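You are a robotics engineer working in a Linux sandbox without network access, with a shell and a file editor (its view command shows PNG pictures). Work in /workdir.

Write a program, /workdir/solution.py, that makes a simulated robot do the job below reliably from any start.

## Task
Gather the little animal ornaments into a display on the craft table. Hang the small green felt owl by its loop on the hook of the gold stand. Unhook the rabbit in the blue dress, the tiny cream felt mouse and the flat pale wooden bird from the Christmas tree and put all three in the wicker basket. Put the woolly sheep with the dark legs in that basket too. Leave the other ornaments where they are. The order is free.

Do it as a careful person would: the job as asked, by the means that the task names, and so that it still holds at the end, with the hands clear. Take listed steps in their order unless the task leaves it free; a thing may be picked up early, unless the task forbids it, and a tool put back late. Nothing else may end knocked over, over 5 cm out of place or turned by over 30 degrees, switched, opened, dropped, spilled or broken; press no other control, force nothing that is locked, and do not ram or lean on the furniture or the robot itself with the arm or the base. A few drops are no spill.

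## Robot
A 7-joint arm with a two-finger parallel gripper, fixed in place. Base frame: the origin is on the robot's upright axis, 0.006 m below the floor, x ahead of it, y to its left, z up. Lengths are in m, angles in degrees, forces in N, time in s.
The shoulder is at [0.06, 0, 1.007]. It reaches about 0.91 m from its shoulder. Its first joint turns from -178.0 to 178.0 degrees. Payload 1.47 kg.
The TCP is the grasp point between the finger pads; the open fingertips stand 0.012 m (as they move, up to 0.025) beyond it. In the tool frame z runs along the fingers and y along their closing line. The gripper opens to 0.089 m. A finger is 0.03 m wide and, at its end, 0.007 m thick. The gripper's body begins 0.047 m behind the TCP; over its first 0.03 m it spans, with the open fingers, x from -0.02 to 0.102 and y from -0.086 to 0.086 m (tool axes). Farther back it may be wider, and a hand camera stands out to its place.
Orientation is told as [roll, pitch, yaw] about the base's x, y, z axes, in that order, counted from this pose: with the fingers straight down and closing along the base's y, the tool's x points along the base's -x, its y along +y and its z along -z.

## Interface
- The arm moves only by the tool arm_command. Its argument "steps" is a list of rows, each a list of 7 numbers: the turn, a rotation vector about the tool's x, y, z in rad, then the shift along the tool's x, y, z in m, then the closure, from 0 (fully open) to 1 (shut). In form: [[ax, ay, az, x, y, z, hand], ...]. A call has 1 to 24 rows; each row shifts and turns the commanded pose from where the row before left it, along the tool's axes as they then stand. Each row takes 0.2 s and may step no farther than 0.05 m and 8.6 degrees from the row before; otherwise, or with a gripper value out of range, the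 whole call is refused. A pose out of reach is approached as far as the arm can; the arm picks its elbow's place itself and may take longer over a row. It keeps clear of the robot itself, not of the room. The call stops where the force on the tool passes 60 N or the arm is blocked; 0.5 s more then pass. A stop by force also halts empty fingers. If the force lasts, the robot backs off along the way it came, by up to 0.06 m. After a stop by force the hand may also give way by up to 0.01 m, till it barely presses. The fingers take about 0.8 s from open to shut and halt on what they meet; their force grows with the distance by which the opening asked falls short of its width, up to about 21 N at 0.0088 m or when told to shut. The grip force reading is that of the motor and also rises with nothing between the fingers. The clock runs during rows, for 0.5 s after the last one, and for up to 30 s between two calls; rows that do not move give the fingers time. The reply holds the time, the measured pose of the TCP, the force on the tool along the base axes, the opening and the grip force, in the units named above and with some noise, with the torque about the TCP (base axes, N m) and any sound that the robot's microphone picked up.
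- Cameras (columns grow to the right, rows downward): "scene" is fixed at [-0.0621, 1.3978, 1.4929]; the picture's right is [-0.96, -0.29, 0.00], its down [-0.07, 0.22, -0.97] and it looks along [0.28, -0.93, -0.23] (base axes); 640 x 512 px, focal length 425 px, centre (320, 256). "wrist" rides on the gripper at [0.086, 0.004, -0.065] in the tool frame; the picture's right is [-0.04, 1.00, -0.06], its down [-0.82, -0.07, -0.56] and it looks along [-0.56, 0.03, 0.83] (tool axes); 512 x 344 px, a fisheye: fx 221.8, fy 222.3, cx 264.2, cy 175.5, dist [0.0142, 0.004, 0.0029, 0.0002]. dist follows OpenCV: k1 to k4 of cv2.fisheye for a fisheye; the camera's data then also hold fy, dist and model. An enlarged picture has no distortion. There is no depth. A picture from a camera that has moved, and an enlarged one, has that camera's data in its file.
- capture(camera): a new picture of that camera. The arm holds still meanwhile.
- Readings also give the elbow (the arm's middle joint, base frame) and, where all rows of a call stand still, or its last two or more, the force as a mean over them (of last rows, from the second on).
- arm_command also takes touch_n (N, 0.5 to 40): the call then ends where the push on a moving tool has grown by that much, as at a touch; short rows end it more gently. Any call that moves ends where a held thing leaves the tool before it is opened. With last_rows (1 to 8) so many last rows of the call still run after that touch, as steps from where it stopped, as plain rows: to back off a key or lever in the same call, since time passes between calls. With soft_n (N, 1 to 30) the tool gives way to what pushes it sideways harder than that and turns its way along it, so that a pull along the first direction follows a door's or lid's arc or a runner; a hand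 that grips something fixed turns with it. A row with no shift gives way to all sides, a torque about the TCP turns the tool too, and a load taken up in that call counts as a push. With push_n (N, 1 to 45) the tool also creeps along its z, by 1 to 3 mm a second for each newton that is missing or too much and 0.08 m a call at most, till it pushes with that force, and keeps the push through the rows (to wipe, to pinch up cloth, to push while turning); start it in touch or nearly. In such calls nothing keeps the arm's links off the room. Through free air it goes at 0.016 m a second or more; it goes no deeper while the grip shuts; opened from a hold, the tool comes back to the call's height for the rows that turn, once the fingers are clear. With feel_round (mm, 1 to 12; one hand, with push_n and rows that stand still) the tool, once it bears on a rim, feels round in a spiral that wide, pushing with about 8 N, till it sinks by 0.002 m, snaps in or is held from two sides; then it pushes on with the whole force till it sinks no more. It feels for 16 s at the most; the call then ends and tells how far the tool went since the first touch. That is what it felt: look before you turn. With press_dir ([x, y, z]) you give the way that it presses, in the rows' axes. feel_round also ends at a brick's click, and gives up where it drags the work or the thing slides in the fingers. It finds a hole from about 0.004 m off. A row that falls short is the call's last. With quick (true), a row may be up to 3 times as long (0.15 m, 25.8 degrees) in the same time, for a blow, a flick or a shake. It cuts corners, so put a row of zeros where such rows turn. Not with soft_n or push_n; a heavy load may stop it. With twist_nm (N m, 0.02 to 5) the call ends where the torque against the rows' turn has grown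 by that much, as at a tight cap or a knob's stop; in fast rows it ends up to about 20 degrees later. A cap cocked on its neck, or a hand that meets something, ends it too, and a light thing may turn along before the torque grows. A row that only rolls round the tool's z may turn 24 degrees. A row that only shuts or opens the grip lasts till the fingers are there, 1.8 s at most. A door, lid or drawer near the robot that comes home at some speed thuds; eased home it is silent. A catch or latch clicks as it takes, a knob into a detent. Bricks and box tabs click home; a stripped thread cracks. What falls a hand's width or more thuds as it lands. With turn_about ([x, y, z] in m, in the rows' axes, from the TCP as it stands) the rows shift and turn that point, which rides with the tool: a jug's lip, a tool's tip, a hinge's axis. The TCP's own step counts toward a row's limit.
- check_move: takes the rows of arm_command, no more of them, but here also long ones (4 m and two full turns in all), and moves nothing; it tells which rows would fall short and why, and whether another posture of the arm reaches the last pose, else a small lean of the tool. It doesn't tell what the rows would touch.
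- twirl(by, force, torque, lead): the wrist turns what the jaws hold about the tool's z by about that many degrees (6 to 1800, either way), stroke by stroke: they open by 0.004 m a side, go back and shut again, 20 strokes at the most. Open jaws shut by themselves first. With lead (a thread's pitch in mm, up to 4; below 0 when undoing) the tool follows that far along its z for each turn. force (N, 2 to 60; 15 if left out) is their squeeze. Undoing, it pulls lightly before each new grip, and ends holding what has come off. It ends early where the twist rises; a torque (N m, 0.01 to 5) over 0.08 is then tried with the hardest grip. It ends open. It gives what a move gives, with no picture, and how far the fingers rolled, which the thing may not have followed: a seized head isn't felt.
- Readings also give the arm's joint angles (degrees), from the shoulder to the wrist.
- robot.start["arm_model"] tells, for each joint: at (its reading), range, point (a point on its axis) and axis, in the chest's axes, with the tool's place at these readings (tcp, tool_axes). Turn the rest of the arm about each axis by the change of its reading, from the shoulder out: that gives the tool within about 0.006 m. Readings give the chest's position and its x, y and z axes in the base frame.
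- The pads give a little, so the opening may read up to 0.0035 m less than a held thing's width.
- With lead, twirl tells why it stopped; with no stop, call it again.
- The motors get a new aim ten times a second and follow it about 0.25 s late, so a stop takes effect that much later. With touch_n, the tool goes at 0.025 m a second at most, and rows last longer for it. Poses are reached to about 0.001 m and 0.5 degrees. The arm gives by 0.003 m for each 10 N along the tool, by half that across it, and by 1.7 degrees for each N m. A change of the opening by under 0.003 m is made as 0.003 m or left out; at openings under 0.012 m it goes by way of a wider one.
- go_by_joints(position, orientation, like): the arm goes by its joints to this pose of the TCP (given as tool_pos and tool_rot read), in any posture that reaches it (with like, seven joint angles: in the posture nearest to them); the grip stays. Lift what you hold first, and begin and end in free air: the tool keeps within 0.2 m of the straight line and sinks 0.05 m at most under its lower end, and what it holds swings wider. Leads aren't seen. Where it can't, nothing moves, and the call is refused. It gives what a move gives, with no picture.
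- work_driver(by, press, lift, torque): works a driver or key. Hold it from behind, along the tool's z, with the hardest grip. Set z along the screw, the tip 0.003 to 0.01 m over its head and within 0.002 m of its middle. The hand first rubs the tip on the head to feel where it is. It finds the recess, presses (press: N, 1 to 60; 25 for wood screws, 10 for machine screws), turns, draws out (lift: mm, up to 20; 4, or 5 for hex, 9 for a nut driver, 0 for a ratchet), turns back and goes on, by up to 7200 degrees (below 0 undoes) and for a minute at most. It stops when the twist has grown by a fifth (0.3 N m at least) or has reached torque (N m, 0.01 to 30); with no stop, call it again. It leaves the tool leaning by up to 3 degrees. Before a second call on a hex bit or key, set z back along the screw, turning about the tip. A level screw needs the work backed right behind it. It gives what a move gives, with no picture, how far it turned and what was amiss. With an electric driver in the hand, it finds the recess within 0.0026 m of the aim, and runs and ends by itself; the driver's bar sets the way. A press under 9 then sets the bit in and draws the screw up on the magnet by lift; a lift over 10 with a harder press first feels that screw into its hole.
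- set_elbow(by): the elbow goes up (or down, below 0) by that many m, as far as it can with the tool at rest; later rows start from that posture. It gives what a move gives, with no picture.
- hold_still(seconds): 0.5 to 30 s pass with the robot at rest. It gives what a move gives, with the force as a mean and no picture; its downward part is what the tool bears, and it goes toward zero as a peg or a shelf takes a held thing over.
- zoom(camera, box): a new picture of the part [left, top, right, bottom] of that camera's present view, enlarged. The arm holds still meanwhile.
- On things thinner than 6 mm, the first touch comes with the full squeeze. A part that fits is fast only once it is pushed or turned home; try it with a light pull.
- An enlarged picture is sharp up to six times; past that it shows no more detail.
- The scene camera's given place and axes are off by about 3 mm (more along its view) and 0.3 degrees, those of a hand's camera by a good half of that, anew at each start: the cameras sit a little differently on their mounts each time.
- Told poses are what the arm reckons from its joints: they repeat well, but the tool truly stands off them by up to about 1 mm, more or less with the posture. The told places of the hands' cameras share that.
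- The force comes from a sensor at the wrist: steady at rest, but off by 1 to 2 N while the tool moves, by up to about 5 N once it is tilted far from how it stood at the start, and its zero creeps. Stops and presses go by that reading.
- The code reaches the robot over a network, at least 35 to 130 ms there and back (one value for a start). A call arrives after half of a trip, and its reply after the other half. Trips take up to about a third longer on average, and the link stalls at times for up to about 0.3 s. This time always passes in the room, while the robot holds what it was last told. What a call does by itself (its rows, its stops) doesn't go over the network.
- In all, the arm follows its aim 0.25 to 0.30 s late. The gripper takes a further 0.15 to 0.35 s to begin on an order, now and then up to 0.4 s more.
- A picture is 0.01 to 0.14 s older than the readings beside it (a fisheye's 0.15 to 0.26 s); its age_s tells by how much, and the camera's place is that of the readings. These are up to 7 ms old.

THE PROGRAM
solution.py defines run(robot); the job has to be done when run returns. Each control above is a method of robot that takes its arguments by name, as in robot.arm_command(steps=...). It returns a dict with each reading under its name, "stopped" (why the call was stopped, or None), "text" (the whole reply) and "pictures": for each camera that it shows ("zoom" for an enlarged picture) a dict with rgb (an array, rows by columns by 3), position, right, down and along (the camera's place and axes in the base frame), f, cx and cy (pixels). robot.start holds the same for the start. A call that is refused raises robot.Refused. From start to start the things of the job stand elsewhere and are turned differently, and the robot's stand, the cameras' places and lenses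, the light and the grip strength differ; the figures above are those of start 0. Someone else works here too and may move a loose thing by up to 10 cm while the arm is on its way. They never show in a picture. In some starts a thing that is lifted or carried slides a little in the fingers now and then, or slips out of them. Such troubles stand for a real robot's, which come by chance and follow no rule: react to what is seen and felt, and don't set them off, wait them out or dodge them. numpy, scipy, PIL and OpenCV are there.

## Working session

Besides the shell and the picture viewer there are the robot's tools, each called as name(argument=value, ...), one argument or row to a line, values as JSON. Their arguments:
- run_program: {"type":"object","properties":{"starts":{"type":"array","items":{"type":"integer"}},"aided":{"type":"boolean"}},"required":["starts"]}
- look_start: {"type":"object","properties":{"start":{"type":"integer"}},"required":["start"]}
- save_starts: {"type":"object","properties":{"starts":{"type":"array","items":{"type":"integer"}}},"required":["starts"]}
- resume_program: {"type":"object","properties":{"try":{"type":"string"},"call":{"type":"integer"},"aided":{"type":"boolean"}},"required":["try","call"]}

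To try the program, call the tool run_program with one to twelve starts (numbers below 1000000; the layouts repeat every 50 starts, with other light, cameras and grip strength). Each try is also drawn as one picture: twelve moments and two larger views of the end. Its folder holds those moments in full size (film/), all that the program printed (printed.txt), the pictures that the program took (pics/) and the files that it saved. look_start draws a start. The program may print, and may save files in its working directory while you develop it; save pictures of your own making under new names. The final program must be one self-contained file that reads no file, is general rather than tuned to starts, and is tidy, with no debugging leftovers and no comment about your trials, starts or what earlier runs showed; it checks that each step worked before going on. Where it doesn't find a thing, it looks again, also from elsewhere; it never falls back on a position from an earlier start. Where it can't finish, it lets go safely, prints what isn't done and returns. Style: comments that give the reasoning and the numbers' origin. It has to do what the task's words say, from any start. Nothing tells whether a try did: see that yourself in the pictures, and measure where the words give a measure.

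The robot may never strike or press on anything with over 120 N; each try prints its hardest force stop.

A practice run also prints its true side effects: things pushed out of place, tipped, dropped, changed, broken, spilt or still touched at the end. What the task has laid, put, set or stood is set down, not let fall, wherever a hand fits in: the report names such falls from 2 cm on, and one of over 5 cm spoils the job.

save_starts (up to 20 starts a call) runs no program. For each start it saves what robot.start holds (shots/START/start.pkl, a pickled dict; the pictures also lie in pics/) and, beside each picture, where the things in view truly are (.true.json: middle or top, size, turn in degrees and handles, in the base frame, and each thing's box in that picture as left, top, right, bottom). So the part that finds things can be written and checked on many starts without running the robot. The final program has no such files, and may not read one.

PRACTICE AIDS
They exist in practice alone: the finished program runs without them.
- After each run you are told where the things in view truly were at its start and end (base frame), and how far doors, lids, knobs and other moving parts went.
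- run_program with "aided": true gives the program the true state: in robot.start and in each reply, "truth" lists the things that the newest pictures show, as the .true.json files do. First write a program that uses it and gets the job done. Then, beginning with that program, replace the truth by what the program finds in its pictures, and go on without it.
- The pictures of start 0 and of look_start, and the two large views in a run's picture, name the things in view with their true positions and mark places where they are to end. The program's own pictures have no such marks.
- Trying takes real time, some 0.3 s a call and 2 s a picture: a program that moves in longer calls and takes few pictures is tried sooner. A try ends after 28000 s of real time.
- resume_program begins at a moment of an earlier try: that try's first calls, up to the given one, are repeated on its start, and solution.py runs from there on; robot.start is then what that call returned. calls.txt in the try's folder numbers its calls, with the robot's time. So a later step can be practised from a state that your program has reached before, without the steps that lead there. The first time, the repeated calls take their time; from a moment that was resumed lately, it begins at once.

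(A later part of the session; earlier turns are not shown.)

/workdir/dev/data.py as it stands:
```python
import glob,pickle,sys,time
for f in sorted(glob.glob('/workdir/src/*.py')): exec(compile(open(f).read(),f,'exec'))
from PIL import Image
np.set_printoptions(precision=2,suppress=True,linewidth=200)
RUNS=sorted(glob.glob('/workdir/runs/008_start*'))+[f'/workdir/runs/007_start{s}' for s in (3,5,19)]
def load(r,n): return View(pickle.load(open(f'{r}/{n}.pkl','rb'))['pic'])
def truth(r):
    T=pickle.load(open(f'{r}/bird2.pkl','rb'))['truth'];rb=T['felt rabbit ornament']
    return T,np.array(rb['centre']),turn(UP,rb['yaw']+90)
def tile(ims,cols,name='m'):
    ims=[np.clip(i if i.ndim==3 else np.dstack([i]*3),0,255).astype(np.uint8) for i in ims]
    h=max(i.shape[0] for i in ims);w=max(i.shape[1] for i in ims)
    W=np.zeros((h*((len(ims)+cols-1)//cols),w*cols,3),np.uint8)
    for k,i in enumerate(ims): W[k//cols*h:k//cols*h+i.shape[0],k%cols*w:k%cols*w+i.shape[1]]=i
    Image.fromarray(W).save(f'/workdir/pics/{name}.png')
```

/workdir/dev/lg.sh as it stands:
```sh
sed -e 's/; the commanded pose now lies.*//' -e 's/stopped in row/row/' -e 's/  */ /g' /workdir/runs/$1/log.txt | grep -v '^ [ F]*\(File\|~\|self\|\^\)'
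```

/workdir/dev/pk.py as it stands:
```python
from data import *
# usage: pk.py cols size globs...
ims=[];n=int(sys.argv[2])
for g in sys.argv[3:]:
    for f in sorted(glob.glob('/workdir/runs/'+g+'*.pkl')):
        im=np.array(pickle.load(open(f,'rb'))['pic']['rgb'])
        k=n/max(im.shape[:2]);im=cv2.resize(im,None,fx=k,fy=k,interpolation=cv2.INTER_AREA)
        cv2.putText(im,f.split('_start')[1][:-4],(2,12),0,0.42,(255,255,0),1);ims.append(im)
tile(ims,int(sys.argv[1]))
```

```bash
cd /workdir; for s in 119 117 101; do echo == $s; sh dev/lg.sh 027_start$s | sed -n '/Hanging kind/,$p' | grep -v 'FIT Lying' | cut -c1-130; done; cd dev; python3 pk.py 4 480 '027*/*look_at_basket'
```

```text
== 119
 FIT Hanging kind=rabbit knot=[ 0.528 -0.219 1.639] plate_yaw=53.6 loop_yaw=39.81 body=0.4 loop=0.6
43 unhook:1159 t57 [ 0.434 -0.244 1.608] [ 66 -48 -44 68 -17 49 -21] [-0.4 0.7 -0.2] 0.0547 0.0
44 unhook:1161 t62 [ 0.521 -0.222 1.609] [ 80 -40 -57 60 -17 44 -22] [-0.9 0. -0.3] 0.0547 0.1
45 unhook:1163 t63 [ 0.521 -0.221 1.609] [ 80 -40 -57 60 -17 43 -22] [-0.3 0.2 0. ] 0.0547 0.1
46 take:726 t65 [ 0.52 -0.223 1.611] [ 80 -40 -57 60 -17 43 -22] [ 0.6 -3.2 5.7] 0.0112 23.4
47 take:727 t66 [ 0.52 -0.223 1.611] [ 80 -40 -57 60 -17 43 -22] [ 1.7 -3.4 7.7] 0.0104 23.9
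48 unhook:1167 t67 [ 0.522 -0.22 1.618] [ 84 -39 -59 55 -16 46 -22] [ 1.9 -1.7 -0.3] 0.0104 23.4
49 draw:1186 t68 [ 0.517 -0.226 1.621] [ 84 -39 -59 53 -16 48 -23] [-0.4 0.7 -0.2] 0.0104 24.3
50 draw:1186 t69 [ 0.513 -0.232 1.621] [ 84 -39 -59 53 -16 48 -24] [-0.3 0.2 -0.1] 0.0104 24.1
51 draw:1186 t70 [ 0.509 -0.236 1.621] [ 84 -39 -59 52 -16 49 -24] [-0.6 0.2 0.2] 0.0104 23.7
52 draw:1186 t72 [ 0.505 -0.24 1.62 ] [ 83 -40 -58 53 -16 49 -24] [-0.6 0.2 -0.2] 0.0104 23.8
53 draw:1186 t73 [ 0.5 -0.244 1.621] [ 83 -40 -58 52 -16 50 -25] [-0.3 0.3 -0.4] 0.0104 23.8
54 draw:1186 t74 [ 0.496 -0.249 1.62 ] [ 82 -40 -57 52 -16 50 -25] [-0.4 0.4 -0.4] 0.0104 24.3
55 draw:1186 t75 [ 0.492 -0.252 1.621] [ 82 -40 -57 52 -16 51 -25] [-0.5 0.4 0. ] 0.0104 23.7
56 draw:1186 t76 [ 0.488 -0.258 1.621] [ 82 -40 -57 51 -15 52 -26] [-0.5 0.7 -0.5] 0.0104 24.2
57 draw:1186 t77 [ 0.483 -0.26 1.621] [ 81 -41 -56 51 -15 52 -26] [-0.6 0. -0.3] 0.0104 24.0
58 draw:1186 t78 [ 0.479 -0.266 1.621] [ 81 -41 -56 50 -15 53 -26] [-0.5 0.3 -0.2] 0.0104 23.7
59 draw:1186 t79 [ 0.475 -0.27 1.62 ] [ 80 -41 -56 50 -15 54 -26] [-0.3 0.3 -0.3] 0.0104 24.2
60 draw:1186 t80 [ 0.471 -0.274 1.621] [ 81 -41 -56 49 -15 55 -27] [-0.8 0.5 0. ] 0.0104 23.9
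61 draw:1186 t81 [ 0.466 -0.278 1.621] [ 80 -42 -56 49 -15 56 -27] [-0.1 0.4 -0.5] 0.0104 23.6
62 draw:1186 t82 [ 0.462 -0.282 1.62 ] [ 80 -42 -56 48 -15 56 -27] [-0.4 0. -0.2] 0.0104 24.4
63 draw:1186 t84 [ 0.457 -0.286 1.62 ] [ 80 -42 -55 48 -15 57 -28] [-0.2 0.4 -0.3] 0.0104 24.1
64 face_tree:911 t86 [ 0.312 -0.181 1.51 ] [-10 -57 -8 117 -41 33 28] [-0.8 -0.2 0.3] 0.0101 23.6
65 pass_gate:906 t89 [0.317 0.251 1.501] [ 51 -46 -3 110 -8 36 6] [-0.3 0.2 0. ] 0.0101 24.0
66 to_table:920 t92 [0.208 0.391 1.22 ] [ 60 -4 8 79 1 105 0] [-0.3 0.2 0. ] 0.0101 23.6
67 straighten:743 t93 [0.208 0.391 1.219] [ 60 -4 8 79 1 105 0] [-0.1 -0.2 -0.1] 0.0101 23.8
68 look_at_basket:990 t96 [-0.003 0.602 1.03 ] [ 68 17 21 93 29 62 -22] [ 0.4 -0.7 -0.1] 0.0101 23.8
70 lay_in_basket:1073 t98 [0.017 0.637 0.948] [89 36 7 71 -4 74 42] [-0.7 -0.7 0. ] 0.0101 23.8
71 lay_in_basket:1075 t101 [0.017 0.637 0.898] [91 37 4 76 -2 67 41] [-0.1 -0.3 0. ] 0.0101 24.2
72 lay_in_basket:1077 t106 [0.017 0.639 0.797] [90 44 5 81 -3 55 41] [-0.2 -0.3 -0.3] 0.0101 23.7 row 22: TOUCH
73 lay_in_basket:1087 t108 [0.017 0.639 0.797] [90 44 5 81 -3 55 41] [-0.4 -0.1 0.1] 0.0209 0.5
74 lay_in_basket:1087 t110 [0.017 0.639 0.797] [90 44 5 81 -3 55 41] [-0.5 -0.1 -0.3] 0.0308 0.2
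75 lay_in_basket:1087 t112 [0.017 0.639 0.797] [90 44 5 81 -3 55 41] [-0.5 -0.1 -0.2] 0.0409 0.1
76 lay_in_basket:1088 t114 [0.016 0.637 0.897] [90 37 6 76 -3 67 41] [-0.4 -0.5 -0.3] 0.0409 0.0
77 lay_in_basket:1088 t116 [0.017 0.638 0.949] [90 35 6 71 -3 74 42] [-0.5 -0.2 -0.3] 0.0409 0.1
78 look_at_basket:990 t118 [-0.008 0.602 1.028] [ 67 18 22 93 28 62 -22] [-0.1 -0.5 -0.7] 0.0884 0.0
PRINT taken rabbit 8 148 148
== 117
 FIT Hanging kind=rabbit knot=[ 0.259 -0.554 1.64 ] plate_yaw=58.7 loop_yaw=-3.95 body=0.51 loop=0.59
43 unhook:1159 t54 [ 0.173 -0.504 1.61 ] [ 44 -62 -42 69 -46 35 -16] [ 0.3 -0.5 -0.2] 0.0547 0.1
44 unhook:1161 t59 [ 0.252 -0.55 1.609] [ 60 -56 -52 56 -47 32 -20] [ 0. -0.3 0.3] 0.0547 0.1
45 unhook:1163 t60 [ 0.253 -0.55 1.609] [ 60 -56 -52 56 -47 32 -20] [ 0. -0.5 -0.1] 0.0547 0.0
46 take:726 t62 [ 0.251 -0.55 1.611] [ 60 -56 -52 56 -47 32 -19] [-1.2 -2.7 5.9] 0.0103 27.7
47 take:727 t63 [ 0.251 -0.55 1.611] [ 60 -56 -52 56 -47 32 -19] [-0.6 -3.2 6.8] 0.0103 27.7
48 unhook:1167 t64 [ 0.253 -0.55 1.62 ] [ 63 -54 -52 51 -46 34 -21] [ 0.1 -0.7 0.2] 0.0103 27.7
49 draw:1186 t65 [ 0.246 -0.55 1.622] [ 62 -54 -52 50 -46 35 -22] [ 0.5 -0.7 -0.4] 0.0103 28.3
50 draw:1186 t66 [ 0.24 -0.55 1.622] [ 62 -54 -51 50 -45 36 -22] [ 0.2 -0.9 -0.4] 0.0103 28.0
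51 draw:1186 t67 [ 0.233 -0.549 1.622] [ 61 -54 -51 51 -45 36 -22] [ 0.4 -0.8 -0.1] 0.0103 27.6
52 draw:1186 t68 [ 0.228 -0.548 1.622] [ 60 -54 -50 51 -45 36 -22] [ 0.3 -1. -0.7] 0.0103 28.2
53 draw:1186 t69 [ 0.221 -0.548 1.622] [ 59 -55 -50 51 -44 37 -22] [ 0.3 -0.5 -0.4] 0.0103 27.8
54 draw:1186 t70 [ 0.216 -0.547 1.622] [ 59 -55 -49 51 -44 37 -23] [ 0.3 -0.7 -0.4] 0.0103 27.5
55 draw:1186 t71 [ 0.209 -0.548 1.623] [ 58 -55 -48 51 -44 38 -23] [ 0.3 -0.8 0. ] 0.0103 27.8
56 draw:1186 t72 [ 0.204 -0.547 1.621] [ 57 -56 -48 52 -44 38 -23] [ 0.7 -0.8 -0.3] 0.0103 27.6
57 draw:1186 t74 [ 0.198 -0.546 1.622] [ 57 -56 -47 52 -44 38 -23] [ 0.5 -0.6 -0.7] 0.0103 27.9
58 draw:1186 t75 [ 0.191 -0.546 1.622] [ 56 -56 -47 52 -43 39 -24] [ 0.3 -1. -0.3] 0.0103 28.0
59 draw:1186 t76 [ 0.186 -0.546 1.622] [ 56 -56 -47 52 -43 40 -24] [ 0.5 -0.8 -0.2] 0.0103 27.9
60 draw:1186 t77 [ 0.18 -0.545 1.622] [ 55 -56 -46 52 -43 40 -24] [ 0.3 -0.8 -0.4] 0.0103 28.0
61 draw:1186 t78 [ 0.174 -0.545 1.622] [ 54 -56 -46 52 -42 41 -24] [ 0.6 -0.8 -0.2] 0.0103 27.7
62 draw:1186 t79 [ 0.168 -0.544 1.622] [ 54 -57 -45 52 -42 41 -25] [ 0.5 -0.7 -0.3] 0.0103 27.9
63 draw:1186 t80 [ 0.162 -0.544 1.622] [ 53 -57 -45 51 -42 42 -25] [ 0.5 -1. -0.6] 0.0103 28.3
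64 face_tree:911 t82 [ 0.118 -0.305 1.51 ] [-20 -61 -12 114 -73 56 44] [-0.3 0.2 -0.5] 0.0103 27.9
65 pass_gate:906 t85 [ 0.415 -0.051 1.5 ] [ 26 -48 -12 107 -40 44 26] [ 0.7 -1. -0.4] 0.0103 27.9
66 to_table:920 t88 [0.463 0.121 1.22 ] [ 39 -4 -21 78 -1 106 1] [-0.5 -0.7 -0.6] 0.0103 27.7
67 straighten:743 t90 [0.462 0.121 1.22 ] [ 20 -4 -3 78 0 105 0] [ 0. -0.2 -0.1] 0.0103 27.8
68 look_at_basket:990 t92 [0.453 0.257 1.016] [ 25 -9 -5 125 37 60 -30] [ 0. -0.9 0.3] 0.0103 27.9
70 lay_in_basket:1073 t95 [0.504 0.253 0.94 ] [ 30 9 0 110 0 60 -65] [ 0.1 -0.4 0. ] 0.0103 27.9
71 lay_in_basket:1075 t97 [0.504 0.252 0.889] [ 29 13 1 115 0 53 -65] [ 0.2 -0.1 0. ] 0.0127 1.9
72 lay_in_basket:1077 t100 [0.504 0.251 0.847] [ 29 16 1 117 0 47 -65] [ 0.2 -0.5 -0.1] 0.0 22.5 row 11: TOUCH
PRINT trouble it slipped from the fingers
== 101
 FIT Hanging kind=rabbit knot=[ 0.643 -0.226 1.63 ] plate_yaw=265.14 loop_yaw=36.02 body=0.34 loop=0.69
43 unhook:1159 t58 [ 0.551 -0.258 1.598] [ 81 -46 -60 73 24 18 -63] [ 0.1 -2.2 -0.5] 0.0549 0.1
44 unhook:1161 t63 [ 0.635 -0.229 1.599] [105 -42 -76 57 21 17 -62] [ 0.2 -2.1 0. ] 0.0549 0.0
45 unhook:1163 t64 [ 0.636 -0.23 1.599] [105 -42 -76 57 21 17 -62] [ 0.2 -2.2 -0.2] 0.0549 0.1
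46 take:726 t66 [ 0.635 -0.23 1.601] [105 -42 -76 56 21 17 -62] [-0.1 -3.5 4.4] 0.0132 21.0
47 take:727 t67 [ 0.635 -0.229 1.601] [105 -42 -76 56 21 17 -62] [ 2.7 -3.5 7.4] 0.0123 22.1
48 unhook:1167 t68 [ 0.636 -0.229 1.609] [108 -41 -79 52 20 20 -60] [ 0.2 -2.2 -0.5] 0.0105 21.7
49 draw:1186 t69 [ 0.631 -0.233 1.612] [108 -41 -79 52 20 20 -60] [ 0.1 -2. -0.7] 0.0105 22.6
50 draw:1186 t70 [ 0.626 -0.236 1.612] [106 -41 -78 53 20 20 -60] [ 0.3 -1.9 -0.8] 0.0105 21.5
51 draw:1186 t71 [ 0.621 -0.24 1.611] [104 -42 -76 54 20 20 -60] [ 0.4 -1.8 -0.6] 0.0105 21.8
52 draw:1186 t72 [ 0.617 -0.243 1.612] [103 -42 -76 54 20 21 -60] [ 0.4 -1.9 -0.5] 0.0105 22.0
53 draw:1186 t73 [ 0.612 -0.247 1.611] [101 -42 -75 56 21 21 -60] [ 0.1 -2. -0.5] 0.0105 21.2
54 draw:1186 t74 [ 0.607 -0.251 1.612] [100 -42 -74 56 21 21 -60] [ 0.1 -1.9 -0.5] 0.0105 22.2
55 draw:1186 t75 [ 0.602 -0.253 1.611] [ 99 -42 -73 57 21 21 -60] [ 0.3 -2.1 -0.5] 0.0105 22.2
56 draw:1186 t76 [ 0.597 -0.258 1.612] [ 97 -42 -72 57 21 22 -60] [ 0.3 -1.9 -0.6] 0.0105 21.6
57 draw:1186 t77 [ 0.593 -0.26 1.612] [ 96 -43 -72 58 21 22 -60] [ 0.2 -2. -0.5] 0.0105 21.7
58 draw:1186 t78 [ 0.587 -0.265 1.612] [ 95 -43 -71 58 21 22 -60] [ 0.3 -2.1 -0.4] 0.0105 22.6
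59 draw:1186 t79 [ 0.582 -0.268 1.612] [ 94 -43 -70 59 21 22 -60] [-0.1 -2. -0.5] 0.0105 21.6
60 draw:1186 t80 [ 0.577 -0.272 1.612] [ 92 -43 -69 60 22 23 -60] [ 0.1 -2. -0.5] 0.0105 21.9
61 draw:1186 t82 [ 0.574 -0.275 1.612] [ 92 -44 -69 60 22 23 -60] [ 0.2 -2.1 -0.6] 0.0105 22.3
62 draw:1186 t82 [ 0.567 -0.279 1.612] [ 90 -44 -68 61 22 24 -60] [ 0.4 -2. -0.6] 0.0105 21.7
63 draw:1186 t84 [ 0.563 -0.282 1.611] [ 90 -44 -68 61 22 24 -60] [ 0.3 -2. -0.6] 0.0105 21.2
64 face_tree:911 t87 [ 0.33 -0.153 1.51 ] [-19 -56 -4 120 -17 26 11] [ 0.4 -1.6 -1.3] 0.0105 21.9
65 pass_gate:906 t91 [0.35 0.214 1.499] [ 33 -46 2 110 4 35 -3] [ 0.4 -2.2 0.1] 0.0105 21.8
66 to_table:920 t94 [0.259 0.367 1.219] [ 40 -4 19 79 2 105 -2] [-0.3 -0.1 -0.1] 0.0105 21.6
67 straighten:743 t95 [0.26 0.367 1.219] [ 54 -4 7 79 0 105 -1] [-0.2 0. -0.3] 0.0105 22.0
68 look_at_basket:990 t98 [0.189 0.532 1.013] [ 56 6 10 108 36 60 -29] [-0.8 0.5 0.4] 0.0105 22.3
70 lay_in_basket:1073 t101 [0.233 0.56 0.937] [ 69 24 4 90 -2 66 -45] [-0.2 -0.3 0. ] 0.0105 22.3
71 lay_in_basket:1075 t104 [0.233 0.56 0.887] [ 69 26 5 95 -2 59 -45] [-0.2 0. 0.3] 0.0105 21.3
72 lay_in_basket:1077 t109 [0.233 0.56 0.788] [ 70 35 3 100 -2 46 -46] [-0.3 -0.2 1.2] 0.0105 22.3 row 22: TOUCH
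73 lay_in_basket:1087 t110 [0.233 0.56 0.789] [ 70 35 3 100 -2 46 -46] [-0.3 0.4 1. ] 0.0207 0.0
74 lay_in_basket:1087 t112 [0.233 0.56 0.789] [ 70 35 3 100 -2 46 -46] [0. 0. 0.1] 0.0309 0.1
75 lay_in_basket:1087 t114 [0.233 0.56 0.789] [ 70 35 3 100 -2 46 -46] [-0.2 0. 0. ] 0.0408 0.0
76 lay_in_basket:1088 t116 [0.233 0.56 0.887] [ 69 27 4 95 -2 59 -45] [-0.2 -0.1 0. ] 0.0408 0.1
77 lay_in_basket:1088 t118 [0.232 0.56 0.937] [ 69 24 5 90 -2 66 -45] [-0.1 0. 0.2] 0.0408 0.2
78 look_at_basket:990 t120 [0.189 0.527 1.012] [ 59 5 6 110 36 60 -29] [-0.7 0.5 0.7] 0.0888 0.2
PRINT taken rabbit 4 168 165
```

```bash
cd /workdir; ls; ls runs | tail -5; wc -l src/*.py; cat src/a_geometry.py src/b_tree.py
```

```text
build.sh
dev
dump.py
pics
runs
shots
solution.py
src
start0
025_start119
026_start119
027_start101
027_start117
027_start119
  151 src/a_geometry.py
  156 src/b_tree.py
  195 src/c_table.py
   72 src/d_owl.py
  187 src/e_arm.py
  106 src/f_room.py
  459 src/g_job.py
 1326 total
from typing import NamedTuple

import cv2
import numpy as np
from scipy.spatial import KDTree
from scipy.spatial.transform import Rotation

# ----------------------------------------------------------------------------
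# Geometry
# ----------------------------------------------------------------------------

X, Y, UP = np.eye(3)
MM = 0.001


def unit(v):
    v = np.asarray(v, float)
    return v / np.linalg.norm(v, axis=-1, keepdims=True)


def level(v):
    """The horizontal part of a vector."""
    return np.asarray(v, float) * [1, 1, 0]


def heading(degrees):
    a = np.radians(degrees)
    return np.stack([np.cos(a), np.sin(a), np.zeros_like(a)], -1)


def bearing(v):
    return float(np.degrees(np.arctan2(v[1], v[0])))


def wrap(degrees, period=360):
    return (degrees + period / 2) % period - period / 2


def turn(axis, degrees):
    """Rotation matrix about an axis; a stack of them for an array of angles."""
    return Rotation.from_rotvec(np.multiply.outer(np.radians(degrees), axis)).as_matrix()


def angle_between(R0, R1):
    return float(np.degrees(Rotation.from_matrix(R0.T @ R1).magnitude()))


def distance(a, b):
    return float(np.linalg.norm(np.subtract(a, b)))


def along_polyline(corners, spacing):
    """Evenly spread points on a polyline, and its direction at each."""
    points, directions = [], []
    for a, b in zip(corners[:-1], corners[1:]):
        n = max(1, round(distance(a, b) / spacing))
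        points += [a + (b - a) * (i + 0.5) / n for i in range(n)]
        directions += [unit(b - a)] * n
    return np.array(points), np.array(directions)


def placed(points, positions, rotations):
    """Model points (m, 3) under each of n poses: (n, m, 3)."""
    return positions[:, None] + points @ np.swapaxes(rotations, -1, -2)


def grid(*axes):
    """All combinations of the given values, one a row."""
    return np.stack(np.meshgrid(*axes, indexing="ij"), -1).reshape(-1, len(axes))


def climb(score, guess, spread, rounds=10, samples=300):
    """Maximise score (rows of parameters -> values) near a guess by a shrinking random search."""
    random = np.random.default_rng(0)
    elite = np.atleast_2d(np.asarray(guess, float))
    for shrink in np.geomspace(1, 0.05, rounds):
        parents = elite[random.integers(len(elite), size=samples)]
        tried = np.vstack([elite, parents + random.normal(size=parents.shape) * spread * shrink])
        values = score(tried)
        elite = tried[np.argsort(-values)[:8]]
    return elite[0], float(values.max())


def best_apart(points, values, spacing, count):
    """Indices of the highest values whose points keep a spacing from each other."""
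    values, chosen = np.array(values, float), []
    while len(chosen) < count and np.isfinite(values).any():
        chosen.append(int(np.argmax(values)))
        values[np.linalg.norm(points - points[chosen[-1]], axis=1) < spacing] = -np.inf
    return chosen


# ----------------------------------------------------------------------------
# Pictures
# ----------------------------------------------------------------------------


def blur(image, sigma):
    return cv2.GaussianBlur(np.asarray(image, np.float32), (0, 0), sigma)


def ramp(value, low, high):
    """0 at low, 1 at high, straight between and flat beyond."""
    return np.clip((value - low) / (high - low), 0, 1)


class View:
    """A picture with its camera's data."""

    def __init__(self, picture):
        self.rgb = np.asarray(picture["rgb"], np.float32)
        self.eye = np.array(picture["position"], float)
        self.axes = np.column_stack([picture["right"], picture["down"], picture["along"]])
        self.focal = np.array([picture["f"], picture.get("fy", picture["f"])])
        self.centre = np.array([picture["cx"], picture["cy"]])
        self.fisheye = picture["dist"] if picture.get("model") == "fisheye" else None
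        self.size = np.array(self.rgb.shape[1::-1])

    def project(self, points):
        d = (points - self.eye) @ self.axes
        if self.fisheye is None:
            scale = 1 / np.maximum(d[..., 2], 1e-6)
        else:
            off_axis = np.maximum(np.hypot(d[..., 0], d[..., 1]), 1e-9)
            angle = np.arctan2(off_axis, d[..., 2])
            scale = angle * np.polyval([*self.fisheye[::-1], 1], angle**2) / off_axis
        return self.centre + self.focal * d[..., :2] * scale[..., None]

    def pixels(self, length, point):
        """About how many pixels a length spans at a point."""
        if self.fisheye is None:
            return length * self.focal[0] / max((point - self.eye) @ self.axes[:, 2], 0.01)
        return length * self.focal[0] / distance(point, self.eye)

    def sample(self, image, points, outside=0.0):
        """The values that an image of this view has where the points show."""
        # Pixel middles lie at half steps; OpenCV takes maps of limited width, hence the folding.
        uv = (self.project(points) - 0.5).reshape(-1, 2).astype(np.float32)
        folded = np.pad(uv, ((0, -len(uv) % 1024), (0, 0))).reshape(-1, 1024, 2)
        values = cv2.remap(np.asarray(image, np.float32), folded, None, cv2.INTER_LINEAR,
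                           borderValue=(outside,) * 4)
        return values.reshape(-1, *image.shape[2:])[:len(uv)].reshape(points.shape[:-1] + image.shape[2:])

    def tones(self, sigma=0.7):
        """Brightness, redness (R over G) and yellowness (G over B) as logarithms.

        Exposure and colour cast then only add constants, which drop out against a reference
        in the same picture.
        """
        r, g, b = np.moveaxis(np.log(blur(self.rgb, sigma) + 8), -1, 0)
        return np.dstack([(r + g + b) / 3, r - g, g - b])


# ----------------------------------------------------------------------------
# Seeing the ornaments on the tree
# ----------------------------------------------------------------------------
# Shapes are the things' own dimensions, measured on pictures rectified to scale. An ornament's
# frame has its origin at the knot, where the loop meets the body: z runs up through the loop,
# y across it and x through its opening.

# All ornaments have the same stiff loop, 28 mm wide and 35 mm tall, of 1.8 mm cord.
LOOP = MM * np.array([(0, 0, 0), (0, 14, 12), (0, 12.5, 23), (0, 2, 34), (0, -2, 34),
                      (0, -12.5, 23), (0, -14, 12), (0, 0, 0)])
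LOOP_MIDDLE = 17 * MM * UP
CORD = 1.8 * MM

# The round animals as (height, radius) in mm, from head to hem.
PROFILES = {
    "rabbit": [(-27, 7.5), (-34, 11), (-41, 9.5), (-50, 13), (-70, 17.5), (-88, 20.5),
               (-100, 19), (-108, 14)],
    "mouse": [(-3, 5.5), (-8, 5.2), (-13.5, 4), (-18, 5.5), (-28, 7.2), (-33, 5)],
}
# The bird is a plate; its outline as (across, height) in mm, from the knot by tail and beak.
BIRD_OUTLINE = MM * np.array([(0, 0), (-16, -9), (-29, -30), (14, -29), (32, -14), (15, -12), (0, 0)])


class TreeView(View):
    """A picture of the tree, with maps of what stands out from the needles."""

    def __init__(self, picture):
        super().__init__(picture)
        # Needles fill most of the picture. Ornaments and cord are brighter and redder than they
        # are, and stay so when overexposure has bleached their own colours.
        rgb = blur(self.rgb, 0.7)
        red, green = rgb[..., 0], rgb[..., 1]
        needles = red < np.percentile(red, 70)
        pale = red + 1.5 * np.minimum(red - green * red[needles].mean() / green[needles].mean(), 20)
        pale = np.where(red > 235, np.maximum(pale, red), pale)
        dull, bright = np.percentile(pale, [40, 99])
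        self.pale = (pale - dull) / (bright - dull)
        self.solid = ramp(cv2.morphologyEx(self.pale, cv2.MORPH_OPEN, np.ones((3, 3))), 0.35, 0.7)


def foliage_bearing(view):
    """The mean bearing of the needles around eye level: nothing else is so dark, coarse and green."""
    brightness, redness, _ = np.moveaxis(view.tones(), -1, 0)
    coarseness = blur(np.abs(brightness - blur(brightness, 2)), 4)
    rays = grid(bearing(view.axes[:, 2]) + np.arange(-50, 51), np.linspace(-0.35, 0.1, 20))
    points = view.eye + heading(rays[:, 0]) + rays[:, 1:] * UP
    brightness, redness, coarseness = (view.sample(blur(m, 2), points) for m in (brightness, redness, coarseness))
    # The brightest things in view, walls or window, tell what white looks like.
    white = brightness > np.percentile(brightness, 90)
    needles = ((brightness < brightness[white].mean() - 0.4) & (redness < np.median(redness[white]) + 0.02)
               & (coarseness > 0.025))
    return float(np.median(rays[needles, 0])) if needles.mean() > 0.05 else None


def line_contrast(view, image, points, directions, thickness):
    """How much an image is higher on a thin line than on the higher of its two sides."""
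    aside = 1.1 * thickness * unit(np.cross(points - view.eye, directions) + 1e-9)
    beside = np.maximum(view.sample(image, points + aside), view.sample(image, points - aside))
    return view.sample(image, points) - beside


def hanging_loop_score(views, knots, yaws):
    """Evidence for a loop over each knot. Needles hide its top, so only the lower part counts."""
    points, directions = along_polyline(LOOP, 3 * MM)
    lower = (points[:, 2] > 2 * MM) & (points[:, 2] < 23 * MM)
    R = turn(UP, yaws)
    points, directions = placed(points[lower], knots, R), placed(directions[lower], 0 * knots, R)
    return np.mean([ramp(line_contrast(v, v.pale, points, directions, CORD), 0, 0.35).mean(1)
                    for v in views], 0)


def outline_samples(kind):
    """Points (across, height) just inside and just outside an ornament's outline."""
    if kind == "bird":
        edge, directions = along_polyline(BIRD_OUTLINE, 7 * MM)
        middle = edge.mean(0)
        inside = np.vstack([middle + 0.8 * (edge - middle), middle + 0.4 * (edge[::3] - middle)])
        return inside, edge + 5 * MM * directions[:, ::-1] * [1, -1]
    heights, radii = MM * np.array(PROFILES[kind][::-1]).T
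    h = np.linspace(heights[0], heights[-1], 10)
    r = np.interp(h, heights, radii)
    margin = 2 * MM + 0.15 * radii.max()
    inside = np.vstack([np.column_stack([k * r, h]) for k in (-0.75, 0, 0.75)])
    outside = np.vstack([np.column_stack([k * (r + margin), h]) for k in (-1, 1)])
    # Nothing hangs under the feet, which reach a fifth of the body's length below the hem.
    under = [(k * radii[0], 1.25 * heights[0]) for k in (-1, -0.3, 0.3, 1)]
    return inside, np.vstack([outside, under])


def body_score(views, kind, knots, yaws=None):
    """Pale inside the outline in every view and dark around it: 1 at best.

    The round animals show every view the same outline; the bird's plate faces along its yaw.
    """
    inside, outside = outline_samples(kind)
    filled, around = [], []
    for view in views:
        across = heading(yaws + 90) if kind == "bird" else unit(np.cross(knots - view.eye, UP))
        for samples, values in ((inside, filled), (outside, around)):
            points = knots[:, None] + samples[:, :1] * across[:, None] + samples[:, 1:] * UP
            values.append(view.sample(view.solid, points))
    # The two worst views count: a thin plate may be missed by the one that sees it edge on.
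    return np.sort(filled, 0)[:2].mean((0, 2)) - np.mean(around, (0, 2))


class Hanging:
    """An ornament on its twig, fitted near a guess at its knot."""

    def __init__(self, views, kind, knot, reach):
        self.kind = kind
        yaws = np.arange(0.0, 360, 15)

        def body(rows):
            return body_score(views, kind, rows[:, :3], rows[:, 3])

        def loop(rows):
            return hanging_loop_score(views, rows[:, :3], rows[:, 4])

        # The body's broad peak leads to the loop's sharp one.
        rough, _ = climb(body, [[*knot, yaw] for yaw in yaws], [reach] * 3 + [10], rounds=6)
        steps = MM * np.arange(-6, 6.1, 1.5)
        rows = np.append(rough, 0) + grid(steps, steps, steps[1:-1], [0], yaws[:12])
        rows = rows[np.argsort(-loop(rows))[:300]]
        rows = rows[np.argsort(-loop(rows) - body(rows))[:8]]
        best, _ = climb(lambda r: body(r) + loop(r), rows, [1.5 * MM] * 3 + [8, 8], rounds=6)
        self.knot, self.plate_yaw, self.loop_yaw = best[:3], best[3], best[4]
        self.body, self.loop = float(body(best[None])[0]), float(loop(best[None])[0])


def pale_places(views, middle):
    """Points within 0.25 m of a place that look pale from every view."""
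    steps = np.arange(-0.25, 0.25, 4 * MM, dtype=np.float32)
    places = grid(steps, steps, steps) + middle.astype(np.float32)
    for view in views:
        # A wall or a window is pale too, but has no needles near it. The map is widened so
        # that nothing thin falls between the points.
        pale = cv2.dilate(view.solid * (blur(view.solid, 20) < 0.9), np.ones((3, 5)))
        if len(places):
            places = places[view.sample(pale, places) > 0.5]
    return places


def hanging_candidates(views, places, kind):
    """The likeliest ornaments of a kind among the pale places, best first."""
    if not len(places):
        return []
    knots = places - outline_samples(kind)[0][:, 1].mean() * UP
    scores = np.full(len(knots), -np.inf)
    for part in np.array_split(np.arange(len(knots)), len(knots) // 5000 + 1):
        for yaw in np.arange(0.0, 360, 15) if kind == "bird" else [0.0]:
            tried = body_score(views, kind, knots[part], np.full(len(part), yaw))
            scores[part] = np.maximum(scores[part], tried)
    fits = [Hanging(views, kind, knots[i], 4 * MM) for i in best_apart(knots, scores, 0.025, 6)]
    return sorted(fits, key=lambda fit: -fit.body - 0.3 * fit.loop)
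```

```bash
cd /workdir; cat src/c_table.py src/d_owl.py
```

```text
# ----------------------------------------------------------------------------
# Seeing the things on the table
# ----------------------------------------------------------------------------


class TableView(View):
    """A picture of the table, with its tones told against those of the wood."""

    def __init__(self, picture):
        super().__init__(picture)
        # The table top is by far the largest bright, warm surface in view. Warmth is capped, or the
        # gold foot would outshine it; the lowest rows show the hand.
        red, _, blue = np.moveaxis(blur(self.rgb, 2), -1, 0)
        warmth = np.minimum(1.3 * red - blue, 0.55 * red)
        warmth[-len(warmth) // 5:] = 0
        tones = self.tones()
        coarseness = np.log(blur(np.abs(tones[..., 0] - blur(tones[..., 0], 1.2)), 2) + 0.002)
        tones = np.dstack([tones, coarseness])
        tones -= np.median(tones[warmth > 0.7 * np.percentile(warmth, 95)], 0)
        self.gold = tones[..., 2]
        # A tint is brightness, redness, yellowness and coarseness, scaled to a like spread on bare wood.
        self.tint = tones * np.float32([0.2, 1, 1, 0.08])
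        self.wood = np.abs(blur(self.tint[..., :3], 1)).max(2) < 0.07


def table_places(height, spacing):
    """A level grid over what the arm reaches ahead of it and to its sides."""
    places = grid(np.arange(-0.25, 1.05, spacing), np.arange(-1, 1, spacing), [height])
    return places[np.abs(np.linalg.norm(places[:, :2], axis=1) - 0.66) < 0.39]


def table_height(views):
    """The height at which the wood's grain and outline agree between the views."""
    details = []
    for view in views:
        bright = cv2.erode(np.uint8(view.tint[..., 0] > -0.07), np.ones((7, 7)))
        detail = (blur(view.tint, 0.7) - blur(view.tint, 3)) * [3, 1, 1, 0]
        details.append(np.clip(detail, -0.02, 0.02) * (bright * (blur(view.wood, 15) > 0.4))[..., None])

    def agreement(height):
        seen = np.array([v.sample(d, table_places(height, 4 * MM)) for v, d in zip(views, details)])
        return (seen.sum(0)**2).sum() / ((seen**2).sum() + 1e-9)

    rough = max(np.arange(0.6, 0.95, 8 * MM), key=agreement)
    return float(max(rough + MM * np.arange(-8, 9), key=agreement))


class Pattern:
    """How a thing looks from above: patches of tint, with a margin of bare wood around them.

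    Each patch is (x, y, half length, half width) in mm and a tint. `height` is that of its widest
    outline over the table; `squareness` is 2 for ellipses and more for rounded boxes.
    """

    def __init__(self, patches, height, spacing, squareness=2):
        self.height, self.main_tint = height, np.array(patches[0][1])
        self.radius = MM * min(patches[0][0][2:])
        steps = spacing * np.arange(-40, 41)
        points = grid(steps, steps, [0]) @ turn(UP, 17)  # askew, so no row runs along an edge
        tints, used = np.zeros((len(points), 4)), np.zeros(len(points), bool)
        for patch, tint in patches:
            offsets, halves = points[:, :2] - MM * np.array(patch[:2]), MM * np.array(patch[2:])
            tints[np.linalg.norm(offsets / halves, squareness, axis=1) < 1] = tint
            used |= np.linalg.norm(offsets / (halves + 3 * spacing), squareness, axis=1) < 1
        self.points, self.middle = points[used], points[tints.any(1)].mean(0)
        # Tints far outside the pattern's own belong to the floor or the tree, and must not dominate.
        slack = 0.3 * np.ptp(tints, axis=0)
        self.lowest, self.highest = np.float32([tints.min(0) - slack, tints.max(0) + slack])
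        self.tints = (tints[used] - tints[used].mean(0)).astype(np.float32)

    def likeness(self, views, positions, rotations):
        """Correlation with the pictures, 1 at best; contrasts as faint as the grain count little."""
        points, values = placed(self.points, positions, rotations), []
        for view in views:
            seen = np.clip(view.sample(view.tint, points), self.lowest, self.highest)
            seen -= seen.mean(1, keepdims=True)
            spread = np.sqrt(((seen**2).mean((1, 2)) + 0.015**2) * (self.tints**2).mean())
            values.append((seen * self.tints).mean((1, 2)) / spread)
        # The two best views count: the hand or the basket may hide a thing from the others.
        return np.sort(values, 0)[-2:].mean(0)


# Tints as measured against the wood. The animals lie with the knot at the origin and the loop along x.
GREEN_FELT, WING = (0.06, -0.13, -0.02, 0), (0.05, -0.07, -0.04, 0)
WOOL, DARK_FELT = (0.08, -0.10, -0.08, 0), (-0.07, 0, -0.15, 0)
WICKER, GOLD = (-0.03, 0, 0.09, 0.09), (0, -0.05, 0.25, 0)
PATTERNS = {
    "owl": Pattern([((-33, 0, 17.5, 12), GREEN_FELT), ((-11.5, 0, 11, 13.7), GREEN_FELT),
                    ((-31, 13.5, 13, 3), WING), ((-31, -13.5, 13, 3), WING)], 15 * MM, 2.5 * MM),
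    "sheep": Pattern([((-17, 4, 16, 23), WOOL), ((-13, 25, 5, 5), WOOL), ((-11, -21, 6, 9), DARK_FELT),
                      ((-41, -6, 9, 3.5), DARK_FELT), ((-41, 16, 9, 3.5), DARK_FELT)], 15 * MM, 3 * MM),
    "mouse": Pattern([((-24, 0, 12, 7), WOOL), ((-6, 0, 7, 6), WOOL)], 7 * MM, 2 * MM),
    "bird": Pattern([((-18, 0, 12, 24), WOOL)], 4 * MM, 2.5 * MM),
    "rabbit": Pattern([((-80, 0, 33, 20), (0.04, -0.2, -0.25, 0)), ((-33, 0, 10, 11), WOOL)], 20 * MM, 4 * MM),
    "basket": Pattern([((0, 0, 134, 97), WICKER)], 88 * MM, 9 * MM, squareness=7),
    "foot": Pattern([((0, 0, 58, 58), GOLD)], 6 * MM, 6 * MM),
}


class Lying(NamedTuple):
    likeness: float
    middle: np.ndarray
    yaw: float
    origin: np.ndarray


def fit_lying(views, kind, middle, reach):
    """A thing near a guess at its middle, fitted both ways round: the likelier way first."""
    pattern = PATTERNS[kind]

    def pose(rows):
        # The last parameter's sign tells which side is up.
        R = turn(UP, rows[:, 3]) @ turn(X, 180 * (rows[:, 4] < 0))
        return rows[:, :3] - R @ pattern.middle, R

    def score(rows):
        return pattern.likeness(views, *pose(rows))

    # Only several views can tell the height.
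    rise = 4 * MM if len(views) > 1 else 0
    rows = np.append(middle, [0, 0]) + grid([0], [0], [0], np.arange(0, 360, 20), [-1, 1])
    rough, _ = climb(score, rows, [reach, reach, rise, 10, 0], rounds=4, samples=150)
    fits = []
    for yaw in rough[3], rough[3] + 180:
        sides = [climb(score, [*rough[:3], yaw, side], [reach / 2, reach / 2, rise, 5, 0], rounds=5, samples=50)
                 for side in (-1, 1)]
        best, likeness = max(sides, key=lambda side: side[1])
        fits.append(Lying(likeness, best[:3], best[3], pose(best[None])[0][0]))
    return sorted(fits, key=lambda fit: -fit.likeness)


def lying_candidates(views, kind, table, near=None):
    """The likeliest things of a kind on the table, or within a shove of a place on it; best first."""
    pattern = PATTERNS[kind]
    places = table_places(table + pattern.height, max(5 * MM, pattern.radius / 6))
    if near is not None:
        places = places[np.linalg.norm(level(places - near), axis=1) < 0.14]
    ring = pattern.radius * heading(np.arange(0.0, 360, 30))
    # A cheap first sieve: the right tint in the middle, and mostly wood around it.
    tinted, clear = [], []
    for view in views:
        tint = np.clip(view.tint @ pattern.main_tint / (pattern.main_tint @ pattern.main_tint), 0, 0.6)
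        tinted.append(view.sample(tint, places[:, None] + 0.6 * ring[::3]).mean(1))
        clear.append(view.sample(view.wood, places[:, None] + ring * (1.3 + 0.02 / pattern.radius)).mean(1))
    chosen = best_apart(places, np.sort(np.multiply(tinted, clear), 0)[-2:].mean(0), 0.03 + pattern.radius,
                        5 if near is None else 2)
    fits = [fit_lying(views, kind, places[i], 0.3 * pattern.radius)[0] for i in chosen]
    return sorted(fits, key=lambda fit: -fit.likeness)


# The stand's 6 mm rod from its upturned tip down to the middle of its foot, with the hook along x.
ROD = MM * np.array([(76, 0, 306), (65.5, 0, 298), (-11, 0, 298), (-41, 0, 287), (-48, 0, 183),
                     (-35, 0, 70), (0, 0, 15)])
ROD_THICKNESS = 6 * MM


def rod_score(views, feet, yaws):
    """The share of the stand's upper half that shows as a line yellower than what lies behind it."""
    points, directions = along_polyline(ROD[:5], 6 * MM)
    R = turn(UP, yaws)
    points, directions = placed(points, feet, R), placed(directions, 0 * feet, R)
    return np.mean([np.tanh(line_contrast(v, v.gold, points, directions, 0.7 * ROD_THICKNESS) / 0.15)
                    .clip(0).mean(1) for v in views], 0)


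class Stand:
    """The gold stand, fitted near a guess at its foot."""

    def __init__(self, views, foot):
        def score(rows):
            return rod_score(views, rows[:, :3], rows[:, 3])

        steps = MM * np.arange(-16, 17, 4)
        rows = np.append(foot, 0) + grid(steps, steps, steps[3:-3], np.arange(0, 360, 5))
        best, self.score = climb(score, rows[np.argsort(-score(rows))[:8]], [3 * MM] * 3 + [3])
        self.foot, self.yaw = best[:3], best[3]
        self.out = heading(self.yaw)
        self.tip, self.bend = self.foot + ROD[:2] @ turn(UP, self.yaw).T

    def offset_in(self, view):
        """Where an enlarged view shows the stand, against where it was measured; and how clearly.

        The whole outline is matched, ends and all: seen along its hook, the stand is one straight line.
        """
        width = view.pixels(ROD_THICKNESS, self.tip)
        corners = view.project(self.foot + ROD @ turn(UP, self.yaw).T)
        rod = cv2.polylines(np.zeros_like(view.gold), [np.int32(corners)], False, 1, round(width))
        gold = ramp(view.gold - np.median(view.gold), 0.1, 0.4)
        rod, gold = (blur(image, 0.2 * width) - blur(image, width) for image in (rod, gold))
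        margin = round(4 * width)  # three times the fixed camera's usual error
        match = cv2.matchTemplate(gold, rod[margin:-margin, margin:-margin], cv2.TM_CCORR_NORMED)
        _, clarity, _, corner = cv2.minMaxLoc(match)
        return view.axes[:, :2] @ np.subtract(corner, margin) * ROD_THICKNESS / width, clarity


# ----------------------------------------------------------------------------
# Seeing a loop, on the table or in the hand
# ----------------------------------------------------------------------------


class LoopView(View):
    """A picture in which to look for cord.

    With an earlier view from the same fixed camera, only what has changed since is kept.
    """

    def __init__(self, picture, before=None):
        super().__init__(picture)
        self.marks = (self.tones() - (before.tones() if before else 0)) * [1, 2, 2]

    def cord(self, points, directions):
        """Evidence (0..1) for a line that differs from both its sides in the same way."""
        aside = CORD * unit(np.cross(points - self.eye, directions) + 1e-9)
        middle, left, right = (self.sample(self.marks, points + k * aside) for k in (0, 1, -1))
        return np.tanh(np.sqrt(((middle - left) * (middle - right)).sum(-1).clip(0)) / 0.4)


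class Loop(NamedTuple):
    knot: np.ndarray
    axes: np.ndarray
    seen: np.ndarray  # how much of the cord each view shows

    def moved(self, position, axes):
        """The loop in the base frame, if it was told in a frame with this pose."""
        return self._replace(knot=position + axes @ self.knot, axes=axes @ self.axes)

    def relative(self, position, axes):
        """The reverse of `moved`."""
        return self.moved(-axes.T @ position, axes.T)

    def centred(self):
        """The loop (in the tool's frame) once the pads have squared its animal up between them."""
        knot, up = self.knot * [1, 0, 1], unit(self.axes[:, 2] * [1, 0, 1])
        return self._replace(knot=knot, axes=np.column_stack([Y, np.cross(up, Y), up]))


def fit_loop(views, knot, axes, reach, tilts=(0,), rolls=(0,)):
    """A loop near a guess: within a reach (mm, along its own axes), tilted in its plane or rolled."""
    points, directions = along_polyline(LOOP, 3 * MM)

    def pose(rows):
        R = axes @ turn(X, rows[:, 3]) @ turn(Y, rows[:, 4]) @ turn(UP, rows[:, 5])
        return knot + (LOOP_MIDDLE + rows[:, :3]) @ axes.T - R @ LOOP_MIDDLE, R

    def seen(rows):
        knots, R = pose(rows)
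        cord = placed(points, knots, R), placed(directions, 0 * knots, R)
        return np.array([view.cord(*cord).mean(1) for view in views])

    def score(rows):
        # A slight pull to the guess settles what the pictures leave open. Lines beyond the reach
        # belong to the room.
        pull = 0.03 * np.linalg.norm(rows / [0.01, 0.01, 0.01, 30, 30, 90], axis=1)
        return seen(rows).mean(0) - pull - (np.abs(rows[:, :3]) / MM > np.add(reach, 0.5)).any(1)

    rows = grid(*(MM * np.arange(-far, far + 0.1, 1.5) for far in reach), tilts, [0], rolls)
    best, _ = climb(score, rows[np.argsort(-score(rows))[:30]], [1.5 * MM] * 3 + [6] * 3, rounds=14)
    (knot_found,), (axes_found,) = pose(best[None])
    return Loop(knot_found, axes_found, seen(best[None])[:, 0])


def lying_loop(views, thing):
    """The loop of a lying animal, on edge, flat or anywhere between."""
    on_edge = np.column_stack([heading(thing.yaw + 90), UP, heading(thing.yaw)])
    return fit_loop(views, thing.origin, on_edge, (6, 9, 6), rolls=np.arange(-90, 90, 15))
```

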